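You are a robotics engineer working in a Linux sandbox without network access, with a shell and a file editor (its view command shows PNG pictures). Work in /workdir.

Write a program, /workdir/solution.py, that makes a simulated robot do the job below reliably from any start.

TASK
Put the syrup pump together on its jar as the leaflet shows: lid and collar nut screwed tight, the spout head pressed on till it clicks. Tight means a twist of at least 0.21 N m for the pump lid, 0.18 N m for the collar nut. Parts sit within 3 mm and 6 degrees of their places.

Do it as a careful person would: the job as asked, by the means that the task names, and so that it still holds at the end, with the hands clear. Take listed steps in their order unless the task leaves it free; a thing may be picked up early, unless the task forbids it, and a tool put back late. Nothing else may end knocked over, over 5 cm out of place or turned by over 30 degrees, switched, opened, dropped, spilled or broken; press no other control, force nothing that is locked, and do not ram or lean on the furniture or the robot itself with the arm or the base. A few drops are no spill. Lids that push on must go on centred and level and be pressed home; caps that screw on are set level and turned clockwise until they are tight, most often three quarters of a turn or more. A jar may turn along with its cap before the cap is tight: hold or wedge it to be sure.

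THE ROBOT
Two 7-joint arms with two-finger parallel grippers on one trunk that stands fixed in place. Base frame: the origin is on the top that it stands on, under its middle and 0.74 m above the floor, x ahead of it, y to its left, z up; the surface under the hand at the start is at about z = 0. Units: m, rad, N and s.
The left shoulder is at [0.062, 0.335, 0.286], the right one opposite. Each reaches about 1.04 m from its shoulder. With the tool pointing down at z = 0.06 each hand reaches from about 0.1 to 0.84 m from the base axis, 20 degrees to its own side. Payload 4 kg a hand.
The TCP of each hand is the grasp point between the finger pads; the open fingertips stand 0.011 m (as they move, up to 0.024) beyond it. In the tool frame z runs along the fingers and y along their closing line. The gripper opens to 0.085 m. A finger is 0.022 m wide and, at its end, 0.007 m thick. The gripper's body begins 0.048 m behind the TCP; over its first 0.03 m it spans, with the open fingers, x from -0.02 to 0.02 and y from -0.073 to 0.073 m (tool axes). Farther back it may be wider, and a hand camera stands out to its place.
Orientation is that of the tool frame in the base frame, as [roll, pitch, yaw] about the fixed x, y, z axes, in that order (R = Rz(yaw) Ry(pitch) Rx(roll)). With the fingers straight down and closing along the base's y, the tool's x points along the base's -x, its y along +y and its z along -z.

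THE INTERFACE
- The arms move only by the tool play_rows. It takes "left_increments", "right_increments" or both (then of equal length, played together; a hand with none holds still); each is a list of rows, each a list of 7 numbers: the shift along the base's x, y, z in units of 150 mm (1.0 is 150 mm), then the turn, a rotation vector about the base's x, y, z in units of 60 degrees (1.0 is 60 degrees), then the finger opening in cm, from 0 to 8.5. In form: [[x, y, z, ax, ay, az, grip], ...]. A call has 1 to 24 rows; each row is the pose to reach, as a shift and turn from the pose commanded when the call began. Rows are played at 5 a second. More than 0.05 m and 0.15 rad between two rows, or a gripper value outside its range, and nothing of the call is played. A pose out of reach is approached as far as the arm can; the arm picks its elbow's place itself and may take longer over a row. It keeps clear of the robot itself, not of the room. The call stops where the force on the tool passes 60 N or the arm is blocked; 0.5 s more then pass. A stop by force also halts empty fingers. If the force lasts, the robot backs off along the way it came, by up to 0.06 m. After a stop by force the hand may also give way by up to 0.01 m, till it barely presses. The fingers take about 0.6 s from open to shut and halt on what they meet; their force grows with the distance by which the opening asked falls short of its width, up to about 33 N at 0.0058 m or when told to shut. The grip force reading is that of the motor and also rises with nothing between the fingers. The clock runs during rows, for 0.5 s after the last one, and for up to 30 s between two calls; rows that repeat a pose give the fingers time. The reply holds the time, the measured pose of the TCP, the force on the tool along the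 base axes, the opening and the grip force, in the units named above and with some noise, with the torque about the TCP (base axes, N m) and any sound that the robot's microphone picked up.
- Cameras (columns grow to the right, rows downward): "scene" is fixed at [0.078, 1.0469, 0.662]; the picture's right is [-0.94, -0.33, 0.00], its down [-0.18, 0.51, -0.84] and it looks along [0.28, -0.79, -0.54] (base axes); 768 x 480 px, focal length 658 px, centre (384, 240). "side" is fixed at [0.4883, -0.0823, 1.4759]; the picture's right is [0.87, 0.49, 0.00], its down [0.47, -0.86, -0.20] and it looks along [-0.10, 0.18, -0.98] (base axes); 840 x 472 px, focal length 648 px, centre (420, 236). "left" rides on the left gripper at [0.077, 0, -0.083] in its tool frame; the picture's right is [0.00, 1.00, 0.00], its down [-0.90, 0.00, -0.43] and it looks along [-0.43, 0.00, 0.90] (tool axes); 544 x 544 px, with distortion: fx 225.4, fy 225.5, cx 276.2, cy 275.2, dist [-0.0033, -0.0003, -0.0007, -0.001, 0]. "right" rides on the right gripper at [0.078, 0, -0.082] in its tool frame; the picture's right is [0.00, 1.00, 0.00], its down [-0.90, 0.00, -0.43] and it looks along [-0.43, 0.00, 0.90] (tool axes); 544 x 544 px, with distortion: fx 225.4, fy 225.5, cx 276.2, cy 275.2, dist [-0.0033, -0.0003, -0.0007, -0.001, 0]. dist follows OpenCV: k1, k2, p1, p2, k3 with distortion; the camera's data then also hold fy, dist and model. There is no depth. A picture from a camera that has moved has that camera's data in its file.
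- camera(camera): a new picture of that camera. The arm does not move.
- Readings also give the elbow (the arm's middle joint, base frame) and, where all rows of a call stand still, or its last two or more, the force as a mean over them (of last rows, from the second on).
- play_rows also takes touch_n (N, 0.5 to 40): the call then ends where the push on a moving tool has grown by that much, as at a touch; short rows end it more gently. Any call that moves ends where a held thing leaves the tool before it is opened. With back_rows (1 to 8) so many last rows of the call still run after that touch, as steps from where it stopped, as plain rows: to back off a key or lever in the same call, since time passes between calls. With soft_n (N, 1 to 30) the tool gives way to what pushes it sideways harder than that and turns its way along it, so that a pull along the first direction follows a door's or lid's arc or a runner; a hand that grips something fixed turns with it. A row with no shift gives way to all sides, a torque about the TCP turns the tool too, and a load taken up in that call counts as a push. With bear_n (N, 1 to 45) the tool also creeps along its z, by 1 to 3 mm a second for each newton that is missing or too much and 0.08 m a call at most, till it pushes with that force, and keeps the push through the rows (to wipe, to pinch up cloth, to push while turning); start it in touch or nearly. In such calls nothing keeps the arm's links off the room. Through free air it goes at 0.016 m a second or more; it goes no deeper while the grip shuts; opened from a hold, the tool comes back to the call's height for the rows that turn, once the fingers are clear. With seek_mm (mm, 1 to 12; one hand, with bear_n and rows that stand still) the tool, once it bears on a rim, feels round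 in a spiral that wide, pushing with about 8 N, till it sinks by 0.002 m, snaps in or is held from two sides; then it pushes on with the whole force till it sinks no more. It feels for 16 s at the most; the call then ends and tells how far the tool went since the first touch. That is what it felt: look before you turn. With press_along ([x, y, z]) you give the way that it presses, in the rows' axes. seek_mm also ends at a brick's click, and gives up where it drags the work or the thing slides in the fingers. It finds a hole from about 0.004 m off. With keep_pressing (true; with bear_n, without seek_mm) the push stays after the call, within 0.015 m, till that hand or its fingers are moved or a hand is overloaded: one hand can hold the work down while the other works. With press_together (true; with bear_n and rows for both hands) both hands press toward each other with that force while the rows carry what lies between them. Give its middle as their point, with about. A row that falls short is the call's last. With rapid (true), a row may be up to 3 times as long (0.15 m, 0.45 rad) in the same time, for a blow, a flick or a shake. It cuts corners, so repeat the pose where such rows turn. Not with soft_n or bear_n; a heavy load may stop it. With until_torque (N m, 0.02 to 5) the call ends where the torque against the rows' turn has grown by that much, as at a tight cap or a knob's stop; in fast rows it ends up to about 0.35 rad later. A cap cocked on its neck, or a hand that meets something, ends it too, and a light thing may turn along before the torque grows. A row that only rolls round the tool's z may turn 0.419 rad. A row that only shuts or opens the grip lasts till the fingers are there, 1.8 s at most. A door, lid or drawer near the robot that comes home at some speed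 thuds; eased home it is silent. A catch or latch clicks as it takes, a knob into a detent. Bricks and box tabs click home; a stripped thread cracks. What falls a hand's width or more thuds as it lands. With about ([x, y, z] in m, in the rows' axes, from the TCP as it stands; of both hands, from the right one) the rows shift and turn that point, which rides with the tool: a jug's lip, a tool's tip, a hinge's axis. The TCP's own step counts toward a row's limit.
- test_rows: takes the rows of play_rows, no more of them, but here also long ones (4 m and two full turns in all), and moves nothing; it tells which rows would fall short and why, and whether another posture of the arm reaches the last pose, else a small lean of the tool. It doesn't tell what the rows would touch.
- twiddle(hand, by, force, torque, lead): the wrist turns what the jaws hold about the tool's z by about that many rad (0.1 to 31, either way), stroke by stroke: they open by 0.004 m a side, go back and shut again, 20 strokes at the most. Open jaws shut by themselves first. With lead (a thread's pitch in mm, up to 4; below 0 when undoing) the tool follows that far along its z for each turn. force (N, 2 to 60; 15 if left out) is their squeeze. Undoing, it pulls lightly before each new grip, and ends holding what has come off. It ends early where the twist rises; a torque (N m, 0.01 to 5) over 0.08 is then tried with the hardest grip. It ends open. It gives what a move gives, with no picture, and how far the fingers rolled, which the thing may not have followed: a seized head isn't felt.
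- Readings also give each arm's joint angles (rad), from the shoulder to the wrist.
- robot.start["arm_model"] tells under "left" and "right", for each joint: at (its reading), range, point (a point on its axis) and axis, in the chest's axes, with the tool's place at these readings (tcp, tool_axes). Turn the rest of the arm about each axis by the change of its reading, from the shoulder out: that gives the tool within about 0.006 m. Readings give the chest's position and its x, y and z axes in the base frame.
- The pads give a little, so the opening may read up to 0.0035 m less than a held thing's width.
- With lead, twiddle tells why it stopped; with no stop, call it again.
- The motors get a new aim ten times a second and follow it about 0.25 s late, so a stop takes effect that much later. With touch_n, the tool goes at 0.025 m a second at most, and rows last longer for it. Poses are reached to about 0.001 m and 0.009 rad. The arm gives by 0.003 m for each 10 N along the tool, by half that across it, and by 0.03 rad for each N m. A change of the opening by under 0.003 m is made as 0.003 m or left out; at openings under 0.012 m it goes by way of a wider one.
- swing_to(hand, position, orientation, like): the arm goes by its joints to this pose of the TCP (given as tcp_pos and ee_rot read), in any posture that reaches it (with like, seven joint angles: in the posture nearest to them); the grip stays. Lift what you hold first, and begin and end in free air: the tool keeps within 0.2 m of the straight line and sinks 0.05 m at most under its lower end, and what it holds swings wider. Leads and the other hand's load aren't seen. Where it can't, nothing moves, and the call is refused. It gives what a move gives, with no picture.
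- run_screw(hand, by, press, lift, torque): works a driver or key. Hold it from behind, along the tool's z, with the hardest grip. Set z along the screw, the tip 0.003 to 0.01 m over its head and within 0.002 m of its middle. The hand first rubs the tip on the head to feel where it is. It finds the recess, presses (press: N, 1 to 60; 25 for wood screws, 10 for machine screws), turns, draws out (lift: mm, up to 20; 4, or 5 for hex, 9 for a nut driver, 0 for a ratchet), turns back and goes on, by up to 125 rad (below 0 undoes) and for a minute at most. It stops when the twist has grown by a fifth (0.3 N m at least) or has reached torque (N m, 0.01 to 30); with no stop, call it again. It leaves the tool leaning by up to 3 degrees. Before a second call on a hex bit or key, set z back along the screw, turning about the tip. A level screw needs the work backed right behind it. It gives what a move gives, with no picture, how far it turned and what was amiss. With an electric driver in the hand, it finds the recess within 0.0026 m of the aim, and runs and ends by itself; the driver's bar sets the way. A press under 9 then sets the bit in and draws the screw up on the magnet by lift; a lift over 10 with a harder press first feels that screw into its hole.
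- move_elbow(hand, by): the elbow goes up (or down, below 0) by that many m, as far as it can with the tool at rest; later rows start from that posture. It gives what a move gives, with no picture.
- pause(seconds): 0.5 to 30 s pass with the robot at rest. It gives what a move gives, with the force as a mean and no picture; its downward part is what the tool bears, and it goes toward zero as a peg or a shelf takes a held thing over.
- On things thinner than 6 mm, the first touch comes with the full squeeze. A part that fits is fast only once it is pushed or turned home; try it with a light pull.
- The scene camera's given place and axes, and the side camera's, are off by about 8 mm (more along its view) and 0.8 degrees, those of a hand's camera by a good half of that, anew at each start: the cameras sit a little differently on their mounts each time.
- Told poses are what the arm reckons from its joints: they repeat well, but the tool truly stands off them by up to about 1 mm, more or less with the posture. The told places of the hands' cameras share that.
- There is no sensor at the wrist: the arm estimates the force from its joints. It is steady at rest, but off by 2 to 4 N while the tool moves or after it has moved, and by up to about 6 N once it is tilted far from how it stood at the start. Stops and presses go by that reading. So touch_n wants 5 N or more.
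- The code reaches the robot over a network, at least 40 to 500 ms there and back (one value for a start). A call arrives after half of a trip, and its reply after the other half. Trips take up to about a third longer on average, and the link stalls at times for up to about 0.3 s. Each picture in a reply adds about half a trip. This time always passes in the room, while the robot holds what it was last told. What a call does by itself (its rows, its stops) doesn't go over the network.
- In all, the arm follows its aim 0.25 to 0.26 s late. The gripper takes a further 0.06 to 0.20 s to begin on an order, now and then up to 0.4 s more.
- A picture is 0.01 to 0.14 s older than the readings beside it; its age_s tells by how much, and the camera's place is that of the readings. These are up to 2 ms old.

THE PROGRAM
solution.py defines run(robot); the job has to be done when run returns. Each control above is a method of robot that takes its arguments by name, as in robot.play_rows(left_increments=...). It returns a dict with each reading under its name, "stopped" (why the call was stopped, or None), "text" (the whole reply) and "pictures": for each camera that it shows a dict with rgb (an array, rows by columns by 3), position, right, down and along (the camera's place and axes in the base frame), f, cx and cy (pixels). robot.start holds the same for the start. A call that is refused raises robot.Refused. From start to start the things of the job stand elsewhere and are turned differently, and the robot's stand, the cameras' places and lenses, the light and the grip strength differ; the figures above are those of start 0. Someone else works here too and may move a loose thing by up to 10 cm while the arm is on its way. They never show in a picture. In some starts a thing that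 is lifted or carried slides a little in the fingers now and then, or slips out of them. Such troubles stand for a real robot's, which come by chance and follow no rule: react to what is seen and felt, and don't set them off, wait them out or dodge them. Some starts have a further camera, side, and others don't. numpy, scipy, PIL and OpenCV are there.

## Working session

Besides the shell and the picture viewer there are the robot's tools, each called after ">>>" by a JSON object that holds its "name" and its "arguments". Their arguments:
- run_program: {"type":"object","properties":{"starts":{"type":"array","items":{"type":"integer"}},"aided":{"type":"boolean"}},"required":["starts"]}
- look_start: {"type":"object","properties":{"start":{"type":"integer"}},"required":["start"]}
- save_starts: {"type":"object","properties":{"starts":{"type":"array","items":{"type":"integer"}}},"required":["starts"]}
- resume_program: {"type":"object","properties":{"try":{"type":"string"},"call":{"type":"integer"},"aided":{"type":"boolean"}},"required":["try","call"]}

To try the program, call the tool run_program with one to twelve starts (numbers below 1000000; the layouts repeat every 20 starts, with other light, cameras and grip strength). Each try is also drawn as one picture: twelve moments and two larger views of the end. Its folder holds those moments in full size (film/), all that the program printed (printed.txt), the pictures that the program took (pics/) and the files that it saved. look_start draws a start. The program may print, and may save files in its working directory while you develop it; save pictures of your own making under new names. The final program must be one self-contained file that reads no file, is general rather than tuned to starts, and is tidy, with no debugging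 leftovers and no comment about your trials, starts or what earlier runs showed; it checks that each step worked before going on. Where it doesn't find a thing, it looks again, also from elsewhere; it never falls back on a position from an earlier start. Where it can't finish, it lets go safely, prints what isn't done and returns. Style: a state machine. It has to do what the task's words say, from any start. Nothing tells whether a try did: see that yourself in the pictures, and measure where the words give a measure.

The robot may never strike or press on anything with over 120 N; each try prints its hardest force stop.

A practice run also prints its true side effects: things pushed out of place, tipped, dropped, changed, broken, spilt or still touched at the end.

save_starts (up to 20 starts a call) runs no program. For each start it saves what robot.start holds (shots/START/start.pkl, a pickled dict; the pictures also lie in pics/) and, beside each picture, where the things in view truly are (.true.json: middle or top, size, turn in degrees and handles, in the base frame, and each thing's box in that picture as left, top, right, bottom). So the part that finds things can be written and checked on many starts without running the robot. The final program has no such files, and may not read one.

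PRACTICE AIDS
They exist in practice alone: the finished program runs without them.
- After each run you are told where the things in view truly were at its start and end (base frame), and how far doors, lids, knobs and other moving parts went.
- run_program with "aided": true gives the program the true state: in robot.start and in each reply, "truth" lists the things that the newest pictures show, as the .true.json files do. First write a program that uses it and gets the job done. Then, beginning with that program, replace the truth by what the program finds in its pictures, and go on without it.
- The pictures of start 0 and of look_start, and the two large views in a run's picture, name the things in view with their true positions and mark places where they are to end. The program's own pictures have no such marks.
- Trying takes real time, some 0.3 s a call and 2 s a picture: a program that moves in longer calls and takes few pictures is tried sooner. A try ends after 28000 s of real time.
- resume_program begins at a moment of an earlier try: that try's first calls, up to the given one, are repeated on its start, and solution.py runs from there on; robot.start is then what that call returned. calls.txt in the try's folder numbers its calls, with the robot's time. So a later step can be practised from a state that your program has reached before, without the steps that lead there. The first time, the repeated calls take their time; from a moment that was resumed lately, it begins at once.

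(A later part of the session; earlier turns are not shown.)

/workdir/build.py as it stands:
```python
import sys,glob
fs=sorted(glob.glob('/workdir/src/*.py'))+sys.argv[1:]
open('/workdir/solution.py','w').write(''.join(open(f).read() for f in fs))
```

>>> {"name": "run_program", "arguments": {"starts": [148,149,150,151,152,153,155,157,160,161,162,163], "aided": true}}

```text
start 148: the program ran to its end; ended at 1103 s after 525 calls; force stops 0; side effects: none; picture: runs/027_start148/film.png
truly, at the start (base frame, m): syrup jar middle [0.274, 0.041, 0.058], turned -86.0 degrees; pump barrel middle [0.331, -0.34, 0.014], turned -36.0 degrees; valve ball middle [0.188, -0.103, 0.007], turned -76.0 degrees; pump spring middle [0.561, -0.142, 0.023], turned -16.0 degrees; pump plunger middle [0.329, -0.186, 0.054], turned -88.0 degrees; guide bush middle [0.415, -0.23, 0.013], turned -130.0 degrees; portion ring middle [0.269, -0.288, 0.008], turned 75.0 degrees; pump lid middle [0.332, 0.223, 0.022], turned 6.0 degrees; collar nut middle [0.156, 0.282, 0.014], turned -1.0 degrees; spout head middle [0.503, -0.036, 0.013], turned -59.0 degrees; leaflet middle [0.637, 0.293, 0.133], turned -89.0 degrees; drain rack middle [0.328, -0.161, 0.027], turned -88.0 degrees
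truly, at the end (base frame, m): syrup jar middle [0.274, 0.041, 0.058], turned -86.0 degrees; pump barrel middle [0.275, 0.041, 0.088], turned -132.0 degrees; valve ball middle [0.275, 0.041, 0.091], turned -117.0 degrees; pump spring middle [0.275, 0.04, 0.109], turned 6.0 degrees; pump plunger middle [0.274, 0.041, 0.177], turned -90.0 degrees; guide bush middle [0.275, 0.041, 0.162], turned -115.0 degrees; portion ring middle [0.275, 0.041, 0.182], turned 63.0 degrees; pump lid middle [0.274, 0.041, 0.127], turned -65.0 degrees; collar nut middle [0.274, 0.041, 0.15], turned 42.0 degrees; spout head middle [0.277, 0.009, 0.223], turned -86.0 degrees
align: a move ended early: practice drop
approach: the pump lid is not where it was
align: a move ended early: practice drop
check: the spout head is not in its place
the pump is put together

start 149: the program ran to its end; ended at 970 s after 538 calls; force stops 0; side effects: none; picture: runs/027_start149/film.png
truly, at the start (base frame, m): syrup jar middle [0.384, 0.086, 0.058], turned -90.0 degrees; pump barrel middle [0.251, 0.051, 0.014], turned 161.0 degrees; valve ball middle [0.437, -0.016, 0.007], turned 36.0 degrees; pump spring middle [0.281, -0.167, 0.023], turned 126.0 degrees; pump plunger middle [0.428, -0.225, 0.054], turned -78.0 degrees; guide bush middle [0.327, -0.065, 0.013], turned 158.0 degrees; portion ring middle [0.273, -0.229, 0.008], turned 0.0 degrees; pump lid middle [0.411, 0.307, 0.022], turned -22.0 degrees; collar nut middle [0.219, -0.077, 0.014], turned -111.0 degrees; spout head middle [0.251, 0.246, 0.013], turned 159.0 degrees; drain rack middle [0.423, -0.2, 0.027], turned -78.0 degrees
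truly, at the end (base frame, m): syrup jar middle [0.384, 0.086, 0.058], turned -90.0 degrees; pump barrel middle [0.384, 0.085, 0.088], turned -44.0 degrees; pump spring middle [0.385, 0.085, 0.109], turned 76.0 degrees; pump plunger middle [0.384, 0.085, 0.177], turned -75.0 degrees; guide bush middle [0.384, 0.085, 0.162], turned 128.0 degrees; portion ring middle [0.384, 0.085, 0.182], turned -25.0 degrees; pump lid middle [0.384, 0.086, 0.127], turned 166.0 degrees; collar nut middle [0.384, 0.086, 0.15], turned -176.0 degrees; spout head middle [0.383, 0.053, 0.224], turned -91.0 degrees
align: a move ended early: practice drop
approach: the pump lid is not where it was
align: a move ended early: practice drop
the pump is put together

start 150: the program ran to its end; ended at 936 s after 437 calls; force stops 0; side effects: none; picture: runs/027_start150/film.png
truly, at the start (base frame, m): syrup jar middle [0.352, 0.223, 0.058], turned 91.0 degrees; pump barrel middle [0.146, -0.002, 0.014], turned -89.0 degrees; valve ball middle [0.343, -0.238, 0.007], turned 65.0 degrees; pump spring middle [0.18, 0.115, 0.023], turned -78.0 degrees; pump plunger middle [0.309, -0.031, 0.054], turned -105.0 degrees; guide bush middle [0.539, 0.086, 0.013], turned 104.0 degrees; portion ring middle [0.27, -0.157, 0.008], turned -136.0 degrees; pump lid middle [0.347, 0.384, 0.022], turned 83.0 degrees; collar nut middle [0.194, 0.225, 0.014], turned 11.0 degrees; spout head middle [0.152, 0.451, 0.013], turned -132.0 degrees; leaflet middle [0.541, 0.367, 0.133], turned -90.0 degrees; drain rack middle [0.315, -0.007, 0.027], turned -105.0 degrees
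truly, at the end (base frame, m): syrup jar middle [0.352, 0.223, 0.058], turned 90.0 degrees; pump barrel middle [0.352, 0.222, 0.088], turned -8.0 degrees; valve ball middle [0.352, 0.222, 0.091], turned 161.0 degrees; pump spring middle [0.282, 0.181, 0.017], turned -54.0 degrees; pump plunger middle [0.309, -0.031, 0.054], turned -105.0 degrees; guide bush middle [0.539, 0.086, 0.013], turned 104.0 degrees; portion ring middle [0.27, -0.157, 0.008], turned -136.0 degrees; pump lid middle [0.352, 0.223, 0.127], turned -116.0 degrees; collar nut middle [0.481, -0.08, 0.014], turned -78.0 degrees; spout head middle [0.152, 0.451, 0.013], turned -132.0 degrees; leaflet middle [0.541, 0.367, 0.133], turned -90.0 degrees; drain rack middle [0.315, -0.007, 0.027], turned -105.0 degrees
align: a move ended early: practice drop
check: the pump spring is not in the barrel
choose: no hand can take the pump spring as it lies
not done: pump spring, pump plunger, guide bush, collar nut, portion ring, spout head

start 151: the program ran to its end; ended at 928 s after 466 calls; force stops 0; side effects: none; picture: runs/027_start151/film.png
truly, at the start (base frame, m): syrup jar middle [0.34, 0.076, 0.058], turned -95.0 degrees; pump barrel middle [0.397, -0.227, 0.016], turned 49.0 degrees; valve ball middle [0.246, -0.231, 0.007], turned -121.0 degrees; pump spring middle [0.439, -0.031, 0.023], turned -173.0 degrees; pump plunger middle [0.463, -0.24, 0.054], turned -109.0 degrees; guide bush middle [0.176, -0.007, 0.013], turned 178.0 degrees; portion ring middle [0.333, -0.111, 0.008], turned 120.0 degrees; pump lid middle [0.36, 0.277, 0.022], turned -81.0 degrees; collar nut middle [0.192, 0.115, 0.014], turned 48.0 degrees; spout head middle [0.177, 0.433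, 0.013], turned 117.0 degrees; drain rack middle [0.472, -0.217, 0.027], turned -109.0 degrees; leaflet middle [0.591, 0.421, 0.133], turned -95.0 degrees
truly, at the end (base frame, m): syrup jar middle [0.34, 0.076, 0.058], turned -95.0 degrees; pump barrel middle [0.34, 0.076, 0.088], turned 152.0 degrees; valve ball middle [0.34, 0.076, 0.091], turned -96.0 degrees; pump spring middle [0.339, 0.076, 0.109], turned -176.0 degrees; pump plunger middle [0.34, 0.077, 0.177], turned -31.0 degrees; guide bush middle [0.34, 0.076, 0.162], turned -179.0 degrees; portion ring middle [0.34, 0.077, 0.182], turned 106.0 degrees; pump lid middle [0.34, 0.076, 0.127], turned 108.0 degrees; collar nut middle [0.34, 0.076, 0.15], turned 22.0 degrees; spout head middle [0.338, 0.044, 0.223], turned -93.0 degrees
align: a move ended early: practice drop
align: a move ended early: practice drop
check: the pump spring is not in the barrel
the pump is put together

start 152: the program ran to its end; ended at 1293 s after 724 calls; force stops 0; side effects: none; picture: runs/027_start152/film.png
truly, at the start (base frame, m): syrup jar middle [0.448, -0.124, 0.058], turned 80.0 degrees; pump barrel middle [0.257, -0.122, 0.016], turned -2.0 degrees; valve ball middle [0.247, -0.03, 0.015], turned 36.0 degrees; pump spring middle [0.392, 0.19, 0.023], turned -53.0 degrees; pump plunger middle [0.225, -0.08, 0.054], turned -144.0 degrees; guide bush middle [0.621, -0.039, 0.013], turned -103.0 degrees; portion ring middle [0.517, 0.127, 0.008], turned 164.0 degrees; pump lid middle [0.736, -0.102, 0.022], turned 69.0 degrees; collar nut middle [0.421, 0.04, 0.014], turned -56.0 degrees; spout head middle [0.549, 0.219, 0.013], turned 13.0 degrees; leaflet middle [0.623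, -0.339, 0.133], turned -177.0 degrees; drain rack middle [0.245, -0.065, 0.027], turned -144.0 degrees
truly, at the end (base frame, m): syrup jar middle [0.448, -0.123, 0.058], turned 81.0 degrees; pump barrel middle [0.448, -0.122, 0.088], turned 53.0 degrees; valve ball middle [0.448, -0.122, 0.091], turned -105.0 degrees; pump plunger middle [0.447, -0.122, 0.177], turned -149.0 degrees; guide bush middle [0.448, -0.122, 0.162], turned -58.0 degrees; portion ring middle [0.448, -0.123, 0.182], turned 157.0 degrees; pump lid middle [0.448, -0.123, 0.127], turned -71.0 degrees; collar nut middle [0.448, -0.123, 0.15], turned -60.0 degrees; spout head middle [0.452, -0.09, 0.221], turned 81.0 degrees
align: a move ended early: stopped in row 3 (right hand): the held thing left the tool; the commanded pose is now the measured one
align: a move ended early: stopped in row 5 (right hand): the held thing left the tool; the commanded pose is now the measured one
align: a move ended early: practice drop
align: a move ended early: practice drop
align: a move ended early: stopped in row 4 (left hand): the held thing left the tool; the commanded pose is now the measured one
check: the syrup jar is not where it was
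check: the syrup jar is not where it was
the pump is put together

start 153: the program ran to its end; ended at 901 s after 450 calls; force stops 0; side effects: none; picture: runs/027_start153/film.png
truly, at the start (base frame, m): syrup jar middle [0.531, 0.027, 0.058], turned 167.0 degrees; pump barrel middle [0.376, -0.184, 0.014], turned -140.0 degrees; valve ball middle [0.24, -0.05, 0.007], turned 110.0 degrees; pump spring middle [0.317, 0.079, 0.023], turned -89.0 degrees; pump plunger middle [0.176, -0.153, 0.054], turned -170.0 degrees; guide bush middle [0.442, -0.187, 0.013], turned -39.0 degrees; portion ring middle [0.37, 0.022, 0.008], turned -17.0 degrees; pump lid middle [0.745, -0.063, 0.022], turned 95.0 degrees; collar nut middle [0.474, -0.106, 0.014], turned -17.0 degrees; spout head middle [0.674, 0.14, 0.013], turned -97.0 degrees; leaflet middle [0.758, -0.333, 0.133], turned 178.0 degrees; drain rack middle [0.201, -0.149, 0.027], turned -170.0 degrees
truly, at the end (base frame, m): syrup jar middle [0.53, 0.026, 0.058], turned 167.0 degrees; pump barrel middle [0.53, 0.026, 0.088], turned -125.0 degrees; pump spring middle [0.53, 0.025, 0.109], turned -35.0 degrees; pump plunger middle [0.53, 0.026, 0.177], turned -91.0 degrees; guide bush middle [0.53, 0.025, 0.162], turned 8.0 degrees; portion ring middle [0.53, 0.026, 0.182], turned -53.0 degrees; pump lid middle [0.53, 0.026, 0.127], turned -116.0 degrees; collar nut middle [0.53, 0.026, 0.15], turned 15.0 degrees; spout head middle [0.499, 0.033, 0.223], turned 167.0 degrees
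approach: the pump lid is not where it was
align: a move ended early: practice drop
align: a move ended early: practice drop
the pump is put together

start 155: the program ran to its end; ended at 994 s after 516 calls; force stops 0; side effects: none; picture: runs/027_start155/film.png
truly, at the start (base frame, m): syrup jar middle [0.265, 0.141, 0.058], turned 114.0 degrees; pump barrel middle [0.275, -0.241, 0.014], turned -91.0 degrees; valve ball middle [0.239, -0.18, 0.007], turned 149.0 degrees; pump spring middle [0.254, 0.005, 0.023], turned 11.0 degrees; pump plunger middle [0.347, -0.146, 0.054], turned -91.0 degrees; guide bush middle [0.425, 0.015, 0.013], turned 78.0 degrees; portion ring middle [0.21, -0.059, 0.008], turned -70.0 degrees; pump lid middle [0.319, 0.351, 0.022], turned -107.0 degrees; collar nut middle [0.114, 0.129, 0.014], turned 116.0 degrees; spout head middle [0.177, 0.345, 0.013], turned 32.0 degrees; drain rack middle [0.348, -0.121, 0.027], turned -91.0 degrees; leaflet middle [0.546, 0.347, 0.133], turned -87.0 degrees
truly, at the end (base frame, m): syrup jar middle [0.265, 0.141, 0.058], turned 114.0 degrees; pump barrel middle [0.264, 0.141, 0.088], turned -147.0 degrees; valve ball middle [0.264, 0.141, 0.092], turned 129.0 degrees; pump spring middle [0.264, 0.141, 0.109], turned 17.0 degrees; pump plunger middle [0.264, 0.141, 0.177], turned -47.0 degrees; guide bush middle [0.264, 0.141, 0.162], turned 26.0 degrees; portion ring middle [0.264, 0.141, 0.182], turned -75.0 degrees; pump lid middle [0.265, 0.141, 0.127], turned 75.0 degrees; collar nut middle [0.265, 0.141, 0.15], turned 96.0 degrees; spout head middle [0.252, 0.171, 0.224], turned 113.0 degrees
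approach: the pump lid is not where it was
align: a move ended early: practice drop
align: a move ended early: practice drop
check: the spout head is not in its place
the pump is put together

start 157: the program ran to its end; ended at 802 s after 469 calls; force stops 0; side effects: none; picture: runs/027_start157/film.png
truly, at the start (base frame, m): syrup jar middle [0.471, 0.139, 0.058], turned 170.0 degrees; pump barrel middle [0.327, 0.178, 0.014], turned -39.0 degrees; valve ball middle [0.473, -0.045, 0.007], turned 117.0 degrees; pump spring middle [0.153, -0.007, 0.023], turned -78.0 degrees; pump plunger middle [0.366, -0.095, 0.054], turned -92.0 degrees; guide bush middle [0.168, -0.082, 0.013], turned -132.0 degrees; portion ring middle [0.226, -0.177, 0.008], turned -40.0 degrees; pump lid middle [0.397, 0.358, 0.022], turned -95.0 degrees; collar nut middle [0.278, 0.318, 0.014], turned 55.0 degrees; spout head middle [0.092, 0.442, 0.013], turned 165.0 degrees; drain rack middle [0.367, -0.07, 0.027], turned -92.0 degrees; leaflet middle [0.615, 0.511, 0.133], turned -92.0 degrees
truly, at the end (base frame, m): syrup jar middle [0.471, 0.139, 0.058], turned 170.0 degrees; pump barrel middle [0.47, 0.139, 0.088], turned -29.0 degrees; valve ball middle [0.47, 0.139, 0.091], turned -10.0 degrees; pump spring middle [0.47, 0.14, 0.109], turned -69.0 degrees; pump plunger middle [0.47, 0.139, 0.177], turned -17.0 degrees; guide bush middle [0.47, 0.139, 0.162], turned -52.0 degrees; portion ring middle [0.47, 0.139, 0.182], turned 46.0 degrees; pump lid middle [0.471, 0.139, 0.127], turned 85.0 degrees; collar nut middle [0.471, 0.139, 0.15], turned 83.0 degrees; spout head middle [0.438, 0.143, 0.223], turned 172.0 degrees
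align: a move ended early: practice drop
align: a move ended early: practice drop
the pump is put together

start 160: the program ran to its end; ended at 890 s after 433 calls; force stops 0; side effects: none; picture: runs/027_start160/film.png
truly, at the start (base frame, m): syrup jar middle [0.421, 0.135, 0.058], turned -1.0 degrees; pump barrel middle [0.252, -0.164, 0.022], turned 13.0 degrees; valve ball middle [0.213, 0.24, 0.007], turned -9.0 degrees; pump spring middle [0.541, -0.06, 0.023], turned -37.0 degrees; pump plunger middle [0.301, -0.089, 0.054], turned -106.0 degrees; guide bush middle [0.357, 0.237, 0.013], turned 88.0 degrees; portion ring middle [0.303, 0.306, 0.008], turned -176.0 degrees; pump lid middle [0.447, 0.49, 0.022], turned -153.0 degrees; collar nut middle [0.232, 0.319, 0.014], turned -176.0 degrees; spout head middle [0.176, 0.153, 0.013], turned -60.0 degrees; drain rack middle [0.308, -0.065, 0.027], turned -106.0 degrees; leaflet middle [0.645, 0.49, 0.133], turned -91.0 degrees
truly, at the end (base frame, m): syrup jar middle [0.421, 0.135, 0.058], turned -1.0 degrees; pump barrel middle [0.421, 0.134, 0.088], turned -129.0 degrees; valve ball middle [0.421, 0.134, 0.091], turned -56.0 degrees; pump spring middle [0.421, 0.134, 0.109], turned -59.0 degrees; pump plunger middle [0.421, 0.134, 0.177], turned -42.0 degrees; guide bush middle [0.421, 0.134, 0.162], turned 121.0 degrees; portion ring middle [0.421, 0.135, 0.182], turned -145.0 degrees; pump lid middle [0.421, 0.135, 0.127], turned -83.0 degrees; collar nut middle [0.421, 0.135, 0.15], turned -137.0 degrees; spout head middle [0.453, 0.133, 0.224], turned -1.0 degrees; drain rack middle [0.308, -0.065, 0.027], turned -106.0 degrees
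align: a move ended early: practice drop
align: a move ended early: practice drop
the pump is put together

start 161: the program ran to its end; ended at 863 s after 465 calls; force stops 0; side effects: none; picture: runs/027_start161/film.png
truly, at the start (base frame, m): syrup jar middle [0.413, 0.131, 0.058], turned -116.0 degrees; pump barrel middle [0.251, -0.233, 0.016], turned 153.0 degrees; valve ball middle [0.172, 0.053, 0.007], turned 145.0 degrees; pump spring middle [0.269, 0.054, 0.023], turned -42.0 degrees; pump plunger middle [0.255, -0.145, 0.054], turned 155.0 degrees; guide bush middle [0.116, -0.2, 0.013], turned -56.0 degrees; portion ring middle [0.296, 0.003, 0.008], turned -2.0 degrees; pump lid middle [0.619, 0.045, 0.022], turned -53.0 degrees; collar nut middle [0.681, -0.132, 0.014], turned 79.0 degrees; spout head middle [0.799, 0.02, 0.013], turned 101.0 degrees; drain rack middle [0.277, -0.156, 0.027], turned 155.0 degrees; leaflet middle [0.665, -0.336, 0.133], turned 172.0 degrees
truly, at the end (base frame, m): syrup jar middle [0.414, 0.13, 0.058], turned -116.0 degrees; pump barrel middle [0.414, 0.131, 0.088], turned -159.0 degrees; pump spring middle [0.414, 0.131, 0.109], turned -32.0 degrees; pump plunger middle [0.414, 0.131, 0.177], turned 87.0 degrees; guide bush middle [0.414, 0.131, 0.162], turned -123.0 degrees; portion ring middle [0.415, 0.131, 0.182], turned -1.0 degrees; pump lid middle [0.414, 0.13, 0.127], turned 138.0 degrees; collar nut middle [0.414, 0.13, 0.15], turned 138.0 degrees; spout head middle [0.401, 0.102, 0.224], turned -115.0 degrees
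align: a move ended early: practice drop
align: a move ended early: practice drop
check: the spout head is not in its place
the pump is put together

start 162: the program ran to its end; ended at 805 s after 460 calls; force stops 0; side effects: none; picture: runs/027_start162/film.png
truly, at the start (base frame, m): syrup jar middle [0.484, 0.009, 0.058], turned -173.0 degrees; pump barrel middle [0.374, -0.157, 0.014], turned 127.0 degrees; valve ball middle [0.589, -0.192, 0.007], turned -43.0 degrees; pump spring middle [0.42, -0.2, 0.023], turned 19.0 degrees; pump plunger middle [0.216, -0.148, 0.054], turned -172.0 degrees; guide bush middle [0.081, 0.048, 0.013], turned 157.0 degrees; portion ring middle [0.308, -0.01, 0.008], turned 70.0 degrees; pump lid middle [0.725, -0.113, 0.022], turned -83.0 degrees; collar nut middle [0.593, 0.133, 0.014], turned -168.0 degrees; spout head middle [0.756, 0.004, 0.013], turned 1.0 degrees; leaflet middle [0.761, -0.334, 0.133], turned -176.0 degrees; drain rack middle [0.241, -0.144, 0.027], turned -172.0 degrees
truly, at the end (base frame, m): syrup jar middle [0.484, 0.009, 0.058], turned -173.0 degrees; pump barrel middle [0.484, 0.01, 0.088], turned 7.0 degrees; pump spring middle [0.485, 0.01, 0.109], turned 4.0 degrees; pump plunger middle [0.485, 0.01, 0.177], turned -119.0 degrees; guide bush middle [0.485, 0.01, 0.162], turned 137.0 degrees; portion ring middle [0.485, 0.009, 0.182], turned 119.0 degrees; pump lid middle [0.484, 0.009, 0.127], turned 92.0 degrees; collar nut middle [0.484, 0.009, 0.15], turned 158.0 degrees; spout head middle [0.453, 0.006, 0.224], turned -173.0 degrees
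align: a move ended early: practice drop
align: a move ended early: practice drop
the pump is put together

start 163: the program ran to its end; ended at 1178 s after 600 calls; force stops 0; side effects: none; picture: runs/027_start163/film.png
truly, at the start (base frame, m): syrup jar middle [0.49, -0.107, 0.058], turned 8.0 degrees; pump barrel middle [0.174, -0.17, 0.014], turned -80.0 degrees; pump spring middle [0.48, 0.006, 0.023], turned -69.0 degrees; pump plunger middle [0.171, -0.016, 0.054], turned 160.0 degrees; guide bush middle [0.472, 0.126, 0.013], turned 81.0 degrees; portion ring middle [0.33, 0.127, 0.008], turned 128.0 degrees; pump lid middle [0.7, -0.103, 0.022], turned 31.0 degrees; collar nut middle [0.589, 0.195, 0.014], turned 30.0 degrees; spout head middle [0.83, -0.029, 0.013], turned -75.0 degrees; leaflet middle [0.796, -0.325, 0.133], turned 177.0 degrees; drain rack middle [0.195, -0.024, 0.027], turned 160.0 degrees
truly, at the end (base frame, m): syrup jar middle [0.49, -0.106, 0.058], turned 8.0 degrees; pump barrel middle [0.49, -0.107, 0.088], turned -36.0 degrees; pump spring middle [0.489, -0.107, 0.109], turned -102.0 degrees; pump plunger middle [0.489, -0.107, 0.177], turned -177.0 degrees; guide bush middle [0.49, -0.107, 0.162], turned 81.0 degrees; portion ring middle [0.49, -0.107, 0.182], turned 159.0 degrees; pump lid middle [0.49, -0.106, 0.127], turned -118.0 degrees; collar nut middle [0.49, -0.106, 0.15], turned -17.0 degrees; spout head middle [0.521, -0.102, 0.224], turned 9.0 degrees
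align: a move ended early: practice drop
align: a move ended early: practice drop
align: a move ended early: stopped in row 19 (left hand): the held thing left the tool; the commanded pose is now the measured one
align: a move ended early: stopped in row 3 (left hand): the held thing left the tool; the commanded pose is now the measured one
the pump is put together
```

```bash
cd /workdir && python3 build.py && for d in runs/027_*; do echo "== $(basename $d) $(grep "  label " $d/out.txt | grep -v None | xargs) | $(grep 'on pump spout' $d/out.txt | tail -1| sed 's/.*head//; s/\[[^]]*\]//g' | xargs)"; grep -h "PRACTICE\|hardest press" $d/out.txt | head -4 | cut -c1-100; done
```

```text
== 027_start148 label 273 true -86 label 273 true -86 | 1.38 off lean 1.3 yaw 1.4 err 3.3deg
      PRACTICE DROP pump lid row 4/6 at [242.6  75.3 184.5]
      PRACTICE DROP guide bush row 2/10 at [ 352.6 -110.4  101.3]
== 027_start149 label 269 true -90 label 269 true -90 label 270 true -90 label 270 true -90 label 269 true -90 label 269 true -90 | 1.37 off lean 0.4 yaw 0.0 err 0.4deg
      PRACTICE DROP pump lid row 1/5 at [393.6 241.8 124.7]
      PRACTICE DROP spout head row 12/16 at [333.3  84.  252.4]
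== 027_start150  | 
      PRACTICE DROP pump spring row 5/7 at [354.9 219.9 224.6]
== 027_start151 label 267 true -95 label 267 true -95 | 1.51 off lean 0.6 yaw -0.4 err 0.8deg
      PRACTICE DROP pump barrel row 11/28 at [ 367.  -113.1  209.4]
      PRACTICE DROP pump spring row 3/6 at [364.6  48.  228.8]
== 027_start152 label 442 true 81 label 444 true 81 label 441 true 81 label 441 true 81 label 441 true 81 label 441 true 81 label 441 true 81 label 441 true 81 label 441 true 81 label 441 true 81 | 1.20 off lean 3.9 yaw 0.3 err 5.8deg
      PRACTICE DROP guide bush row 6/8 at [ 447.4 -123.6  280.2]
      PRACTICE DROP spout head row 8/13 at [463.1 -44.1 203.1]
== 027_start153 label 167 true 167 label 167 true 167 | 1.48 off lean 1.5 yaw 0.0 err 2.2deg
      PRACTICE DROP guide bush row 4/11 at [436.5 -31.6 163.6]
      PRACTICE DROP portion ring row 4/7 at [495.8  25.1 266.8]
== 027_start155 label 113 true 114 label 113 true 114 label 113 true 114 label 113 true 114 | 1.42 off lean 1.0 yaw -0.5 err 1.1deg
      PRACTICE DROP guide bush row 2/8 at [346.   74.9 164.8]
      PRACTICE DROP spout head row 7/22 at [305.8 -83.4  89.8]
== 027_start157 label 171 true 170 label 171 true 170 | 1.42 off lean 1.0 yaw 1.4 err 1.5deg
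      PRACTICE DROP guide bush row 1/12 at [243.4 -22.4 100.8]
      PRACTICE DROP collar nut row 1/9 at [343.2 258.3  94.5]
== 027_start160 label 358 true -1 label 358 true -1 | 1.30 off lean 1.6 yaw 0.4 err 1.0deg
      PRACTICE DROP pump lid row 10/12 at [420.5 244.2 184.9]
      PRACTICE DROP guide bush row 7/16 at [355.3 291.6 101.4]
== 027_start161 label 245 true -116 label 245 true -116 label 245 true -116 label 245 true -116 | 1.44 off lean 0.6 yaw -0.1 err 0.6deg
      PRACTICE DROP guide bush row 11/18 at [412.6  -4.3 115.6]
      PRACTICE DROP spout head row 15/17 at [412.7 130.5 269.3]
== 027_start162 label 187 true -173 label 187 true -173 | 1.44 off lean 0.8 yaw 0.0 err 0.3deg
      PRACTICE DROP pump barrel row 7/13 at [375.6 -52.8 197.5]
      PRACTICE DROP guide bush row 6/13 at [359.4  88.5 235.9]
== 027_start163 label 367 true 8 label 369 true 8 label 368 true 8 label 368 true 8 | 1.36 off lean 0.8 yaw 1.0 err 0.8deg
      PRACTICE DROP pump spring row 2/6 at [483.3 -44.2 201.3]
      PRACTICE DROP pump plunger row 9/11 at [ 490.4 -108.9  266.7]
```

```bash
cd /workdir; cat src/*.py | diff - solution.py && echo plain; grep -n "PRACTICE" runs/027_start150/out.txt; awk '/PRACTICE/{f=1} f' runs/027_start150/out.txt | grep -v "^       [a-z]" | cut -c1-170 | head -70; grep "^       pump spring" runs/027_start150/out.txt
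```

```text
plain
121:      PRACTICE DROP pump spring row 5/7 at [354.9 219.9 224.6]
      PRACTICE DROP pump spring row 5/7 at [354.9 219.9 224.6]
align: a move ended early: practice drop
#164 t=328 recover pump spring
#167 t=332 check pump spring
#167 t=332 check_bore pump spring
      refind syrup jar 1.21 err [ 0.8 -1.1 -0.7] 0.0deg
      bore 1.05
      refind syrup jar 1.20 err [ 0.8 -1.1 -0.7] 0.0deg
      bore 1.06
check: the pump spring is not in the barrel
#172 t=338 survey pump spring
      top [-15. -49.  73.  76.] walls [(array([1., 0., 0.]), np.float64(0.7200000000000006))]
#200 t=398 choose pump spring
      plan left pump spring cost 1.75 tilt 15 to lean 0 w 0.0202 final True cpu 0.0
#200 t=398 search pump spring
      top [-15. -49.  73.  76.] walls [(array([1., 0., 0.]), np.float64(0.7200000000000006))]
      top [-15. -49.  73.  76.] walls [(array([1., 0., 0.]), np.float64(0.7200000000000006))]
#247 t=519 choose pump spring
      plan left pump spring cost 1.75 tilt 15 to lean 0 w 0.0202 final True cpu 0.0
#247 t=519 search pump spring
      top [-15. -49.  73.  76.] walls [(array([1., 0., 0.]), np.float64(0.7200000000000006))]
#250 t=536 choose pump spring
      plan left pump spring cost 6.97 tilt 75 to lean 0 w 0.0202 final True cpu 1.3
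#250 t=536 approach pump spring
      refind pump spring 0.70 err [ 0.8 -2.5  3.4] 162.8deg
#254 t=545 choose pump spring
      plan left pump spring cost 5.22 tilt 60 to lean 0 w 0.0202 final True cpu 1.1
#254 t=545 approach pump spring
      refind pump spring 0.66 err [ 3.9 -1.2  0.9] 160.2deg
#257 t=550 choose pump spring
      plan left pump spring cost 5.41 tilt 60 to lean 0 w 0.0202 final True cpu 1.1
#257 t=550 approach pump spring
      refind pump spring 0.67 err [ 4.5 -0.7  0. ] 159.9deg
      refind pump spring 0.67 err [ 4.5 -0.7  0. ] 159.9deg
      refind pump spring 0.69 err [ 2.8 -2.5 -0.9] 159.7deg
#263 t=558 choose pump spring
      plan left pump spring cost 5.29 tilt 60 to lean 0 w 0.0202 final True cpu 1.2
#263 t=558 approach pump spring
      refind pump spring 0.63 err [ 2.2 -2.5 -1.1] 160.4deg
      refind pump spring 0.70 err [ 5.2 -0.9 -1.5] 160.7deg
#269 t=568 choose pump spring
      plan left pump spring cost 6.76 tilt 75 to lean 0 w 0.0202 final True cpu 1.4
#269 t=568 approach pump spring
      refind pump spring 0.66 err [ 2.4 -0.3 -2.3] 158.6deg
      refind pump spring 0.65 err [ 2.2 -1.3 -0.7] 156.3deg
#275 t=576 choose pump spring
      plan left pump spring cost 5.34 tilt 60 to lean 0 w 0.0202 final True cpu 1.1
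#275 t=576 approach pump spring
      refind pump spring 0.62 err [ 4.5  0.4 -1.3] 157.9deg
      refind pump spring 0.66 err [ 4.7 -1.7 -2.1] 158.6deg
#281 t=585 choose pump spring
      plan left pump spring cost 6.00 tilt 60 to lean 0 w 0.0202 final True cpu 0.8
#281 t=585 approach pump spring
      refind pump spring 0.62 err [ 5.8  0.9 -1.2] 159.5deg
      refind pump spring 0.65 err [ 4.1 -0.7 -2.1] 159.0deg
#288 t=594 choose pump spring
      plan left pump spring cost 6.04 tilt 60 to lean 0 w 0.0202 final True cpu 0.8
#288 t=594 approach pump spring
      refind pump spring 0.63 err [ 6.2 -1.3 -2.2] 160.8deg
      refind pump spring 0.66 err [ 6.5  0.6 -1.8] 160.5deg
#294 t=602 choose pump spring
      plan left pump spring cost 7.42 tilt 75 to lean 0 w 0.0202 final True cpu 1.2
#294 t=602 approach pump spring
      refind pump spring 0.62 err [ 5.5 -1.9 -3.2] 161.9deg
      refind pump spring 0.62 err [ 3.5  1.2 -2.9] 159.7deg
#300 t=611 choose pump spring
      plan right pump spring cost 8.66 tilt 75 to lean 0 w 0.0202 final True cpu 1.5
#300 t=611 approach pump spring
      refind pump spring 0.60 err [ 3.5  3.9 -3.5] 164.0deg
      refind pump spring 0.62 err [ 4.   0.4 -4.4] 163.2deg
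       pump spring [178.9 113.8  -0.4] err [-1.1 -1.2 -0.9] 0.0deg
       pump spring MISSING no truth
       pump spring MISSING no truth
       pump spring MISSING no truth
       pump spring [273.  173.4   7.4] err [6.7 1.8 3.5] 163.8deg
       pump spring MISSING no truth
       pump spring MISSING no truth
       pump spring MISSING no truth
       pump spring MISSING no truth
       pump spring MISSING no truth
```

View /workdir/runs/027_start150/film.png

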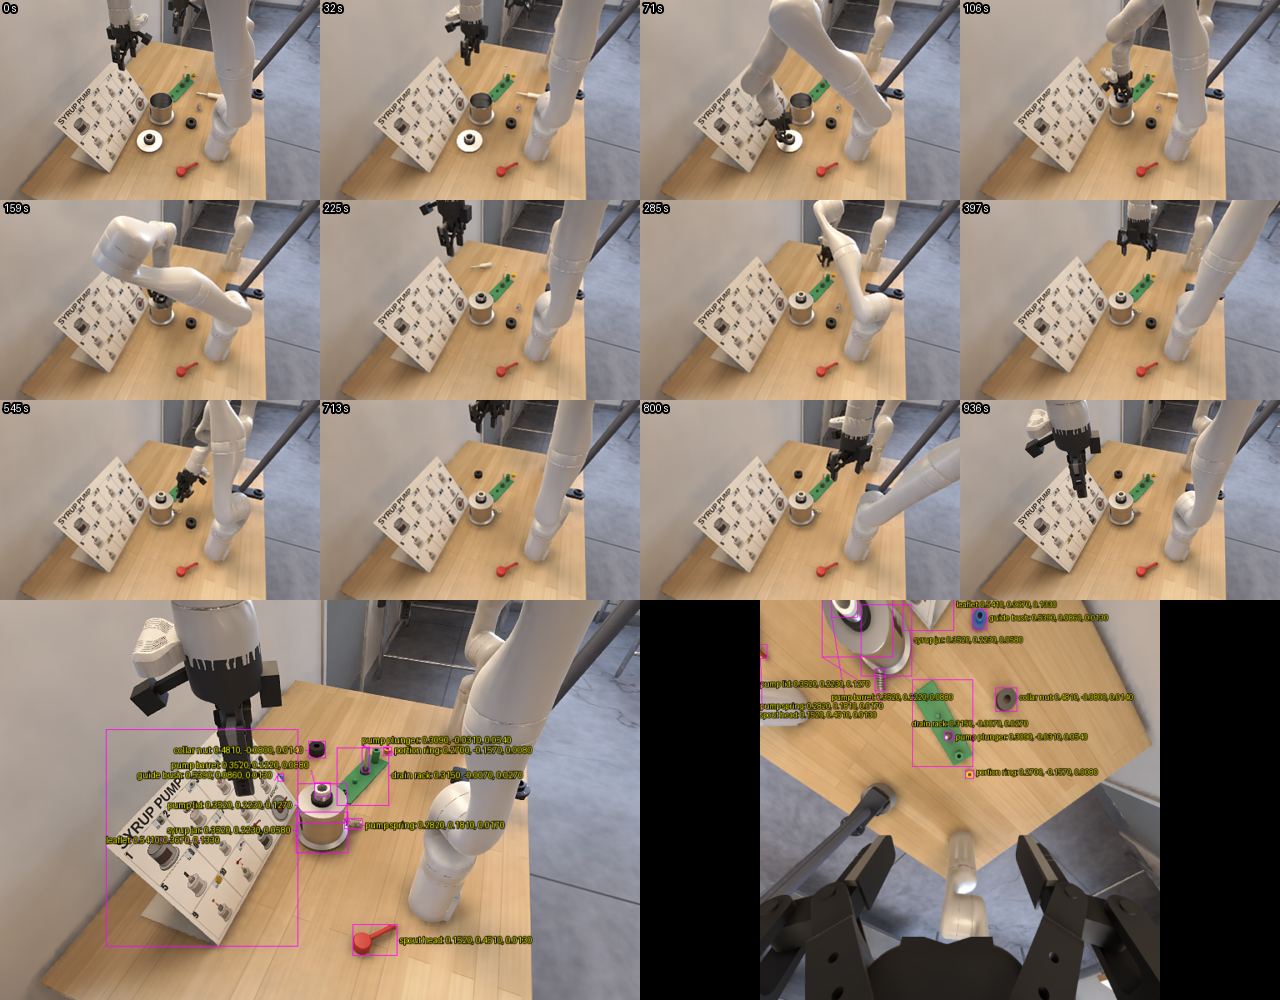

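```bash
cd /workdir && ls && wc -l src/*.py && cat dev/log.sh
```

```text
build.py
dev
pics
runs
shots
solution.py
src
src_015
src_016
src_017
src_018
src_025
src_027
start0
view
   146 src/10_geometry.py
   149 src/15_shapes.py
   222 src/20_parts.py
   220 src/30_arm.py
   283 src/40_planner.py
   192 src/50_vision.py
   197 src/60_finding.py
   165 src/65_eyes.py
   184 src/70_holds.py
   482 src/80_job.py
  2240 total
#!/bin/bash
# usage: dev/log.sh run from to  (call numbers)
awk -v a=$2 -v b=$3 '/^#[0-9]/{n=substr($1,2)+0} n>=a && n<=b' /workdir/runs/$1/out.txt | grep -v "^       [a-z]" | sed 's/; the commanded pose.*//; s/the force on the tool changed by as much as was asked/TOUCH/; s/np.float64//g' | cut -c1-${4:-190}
```

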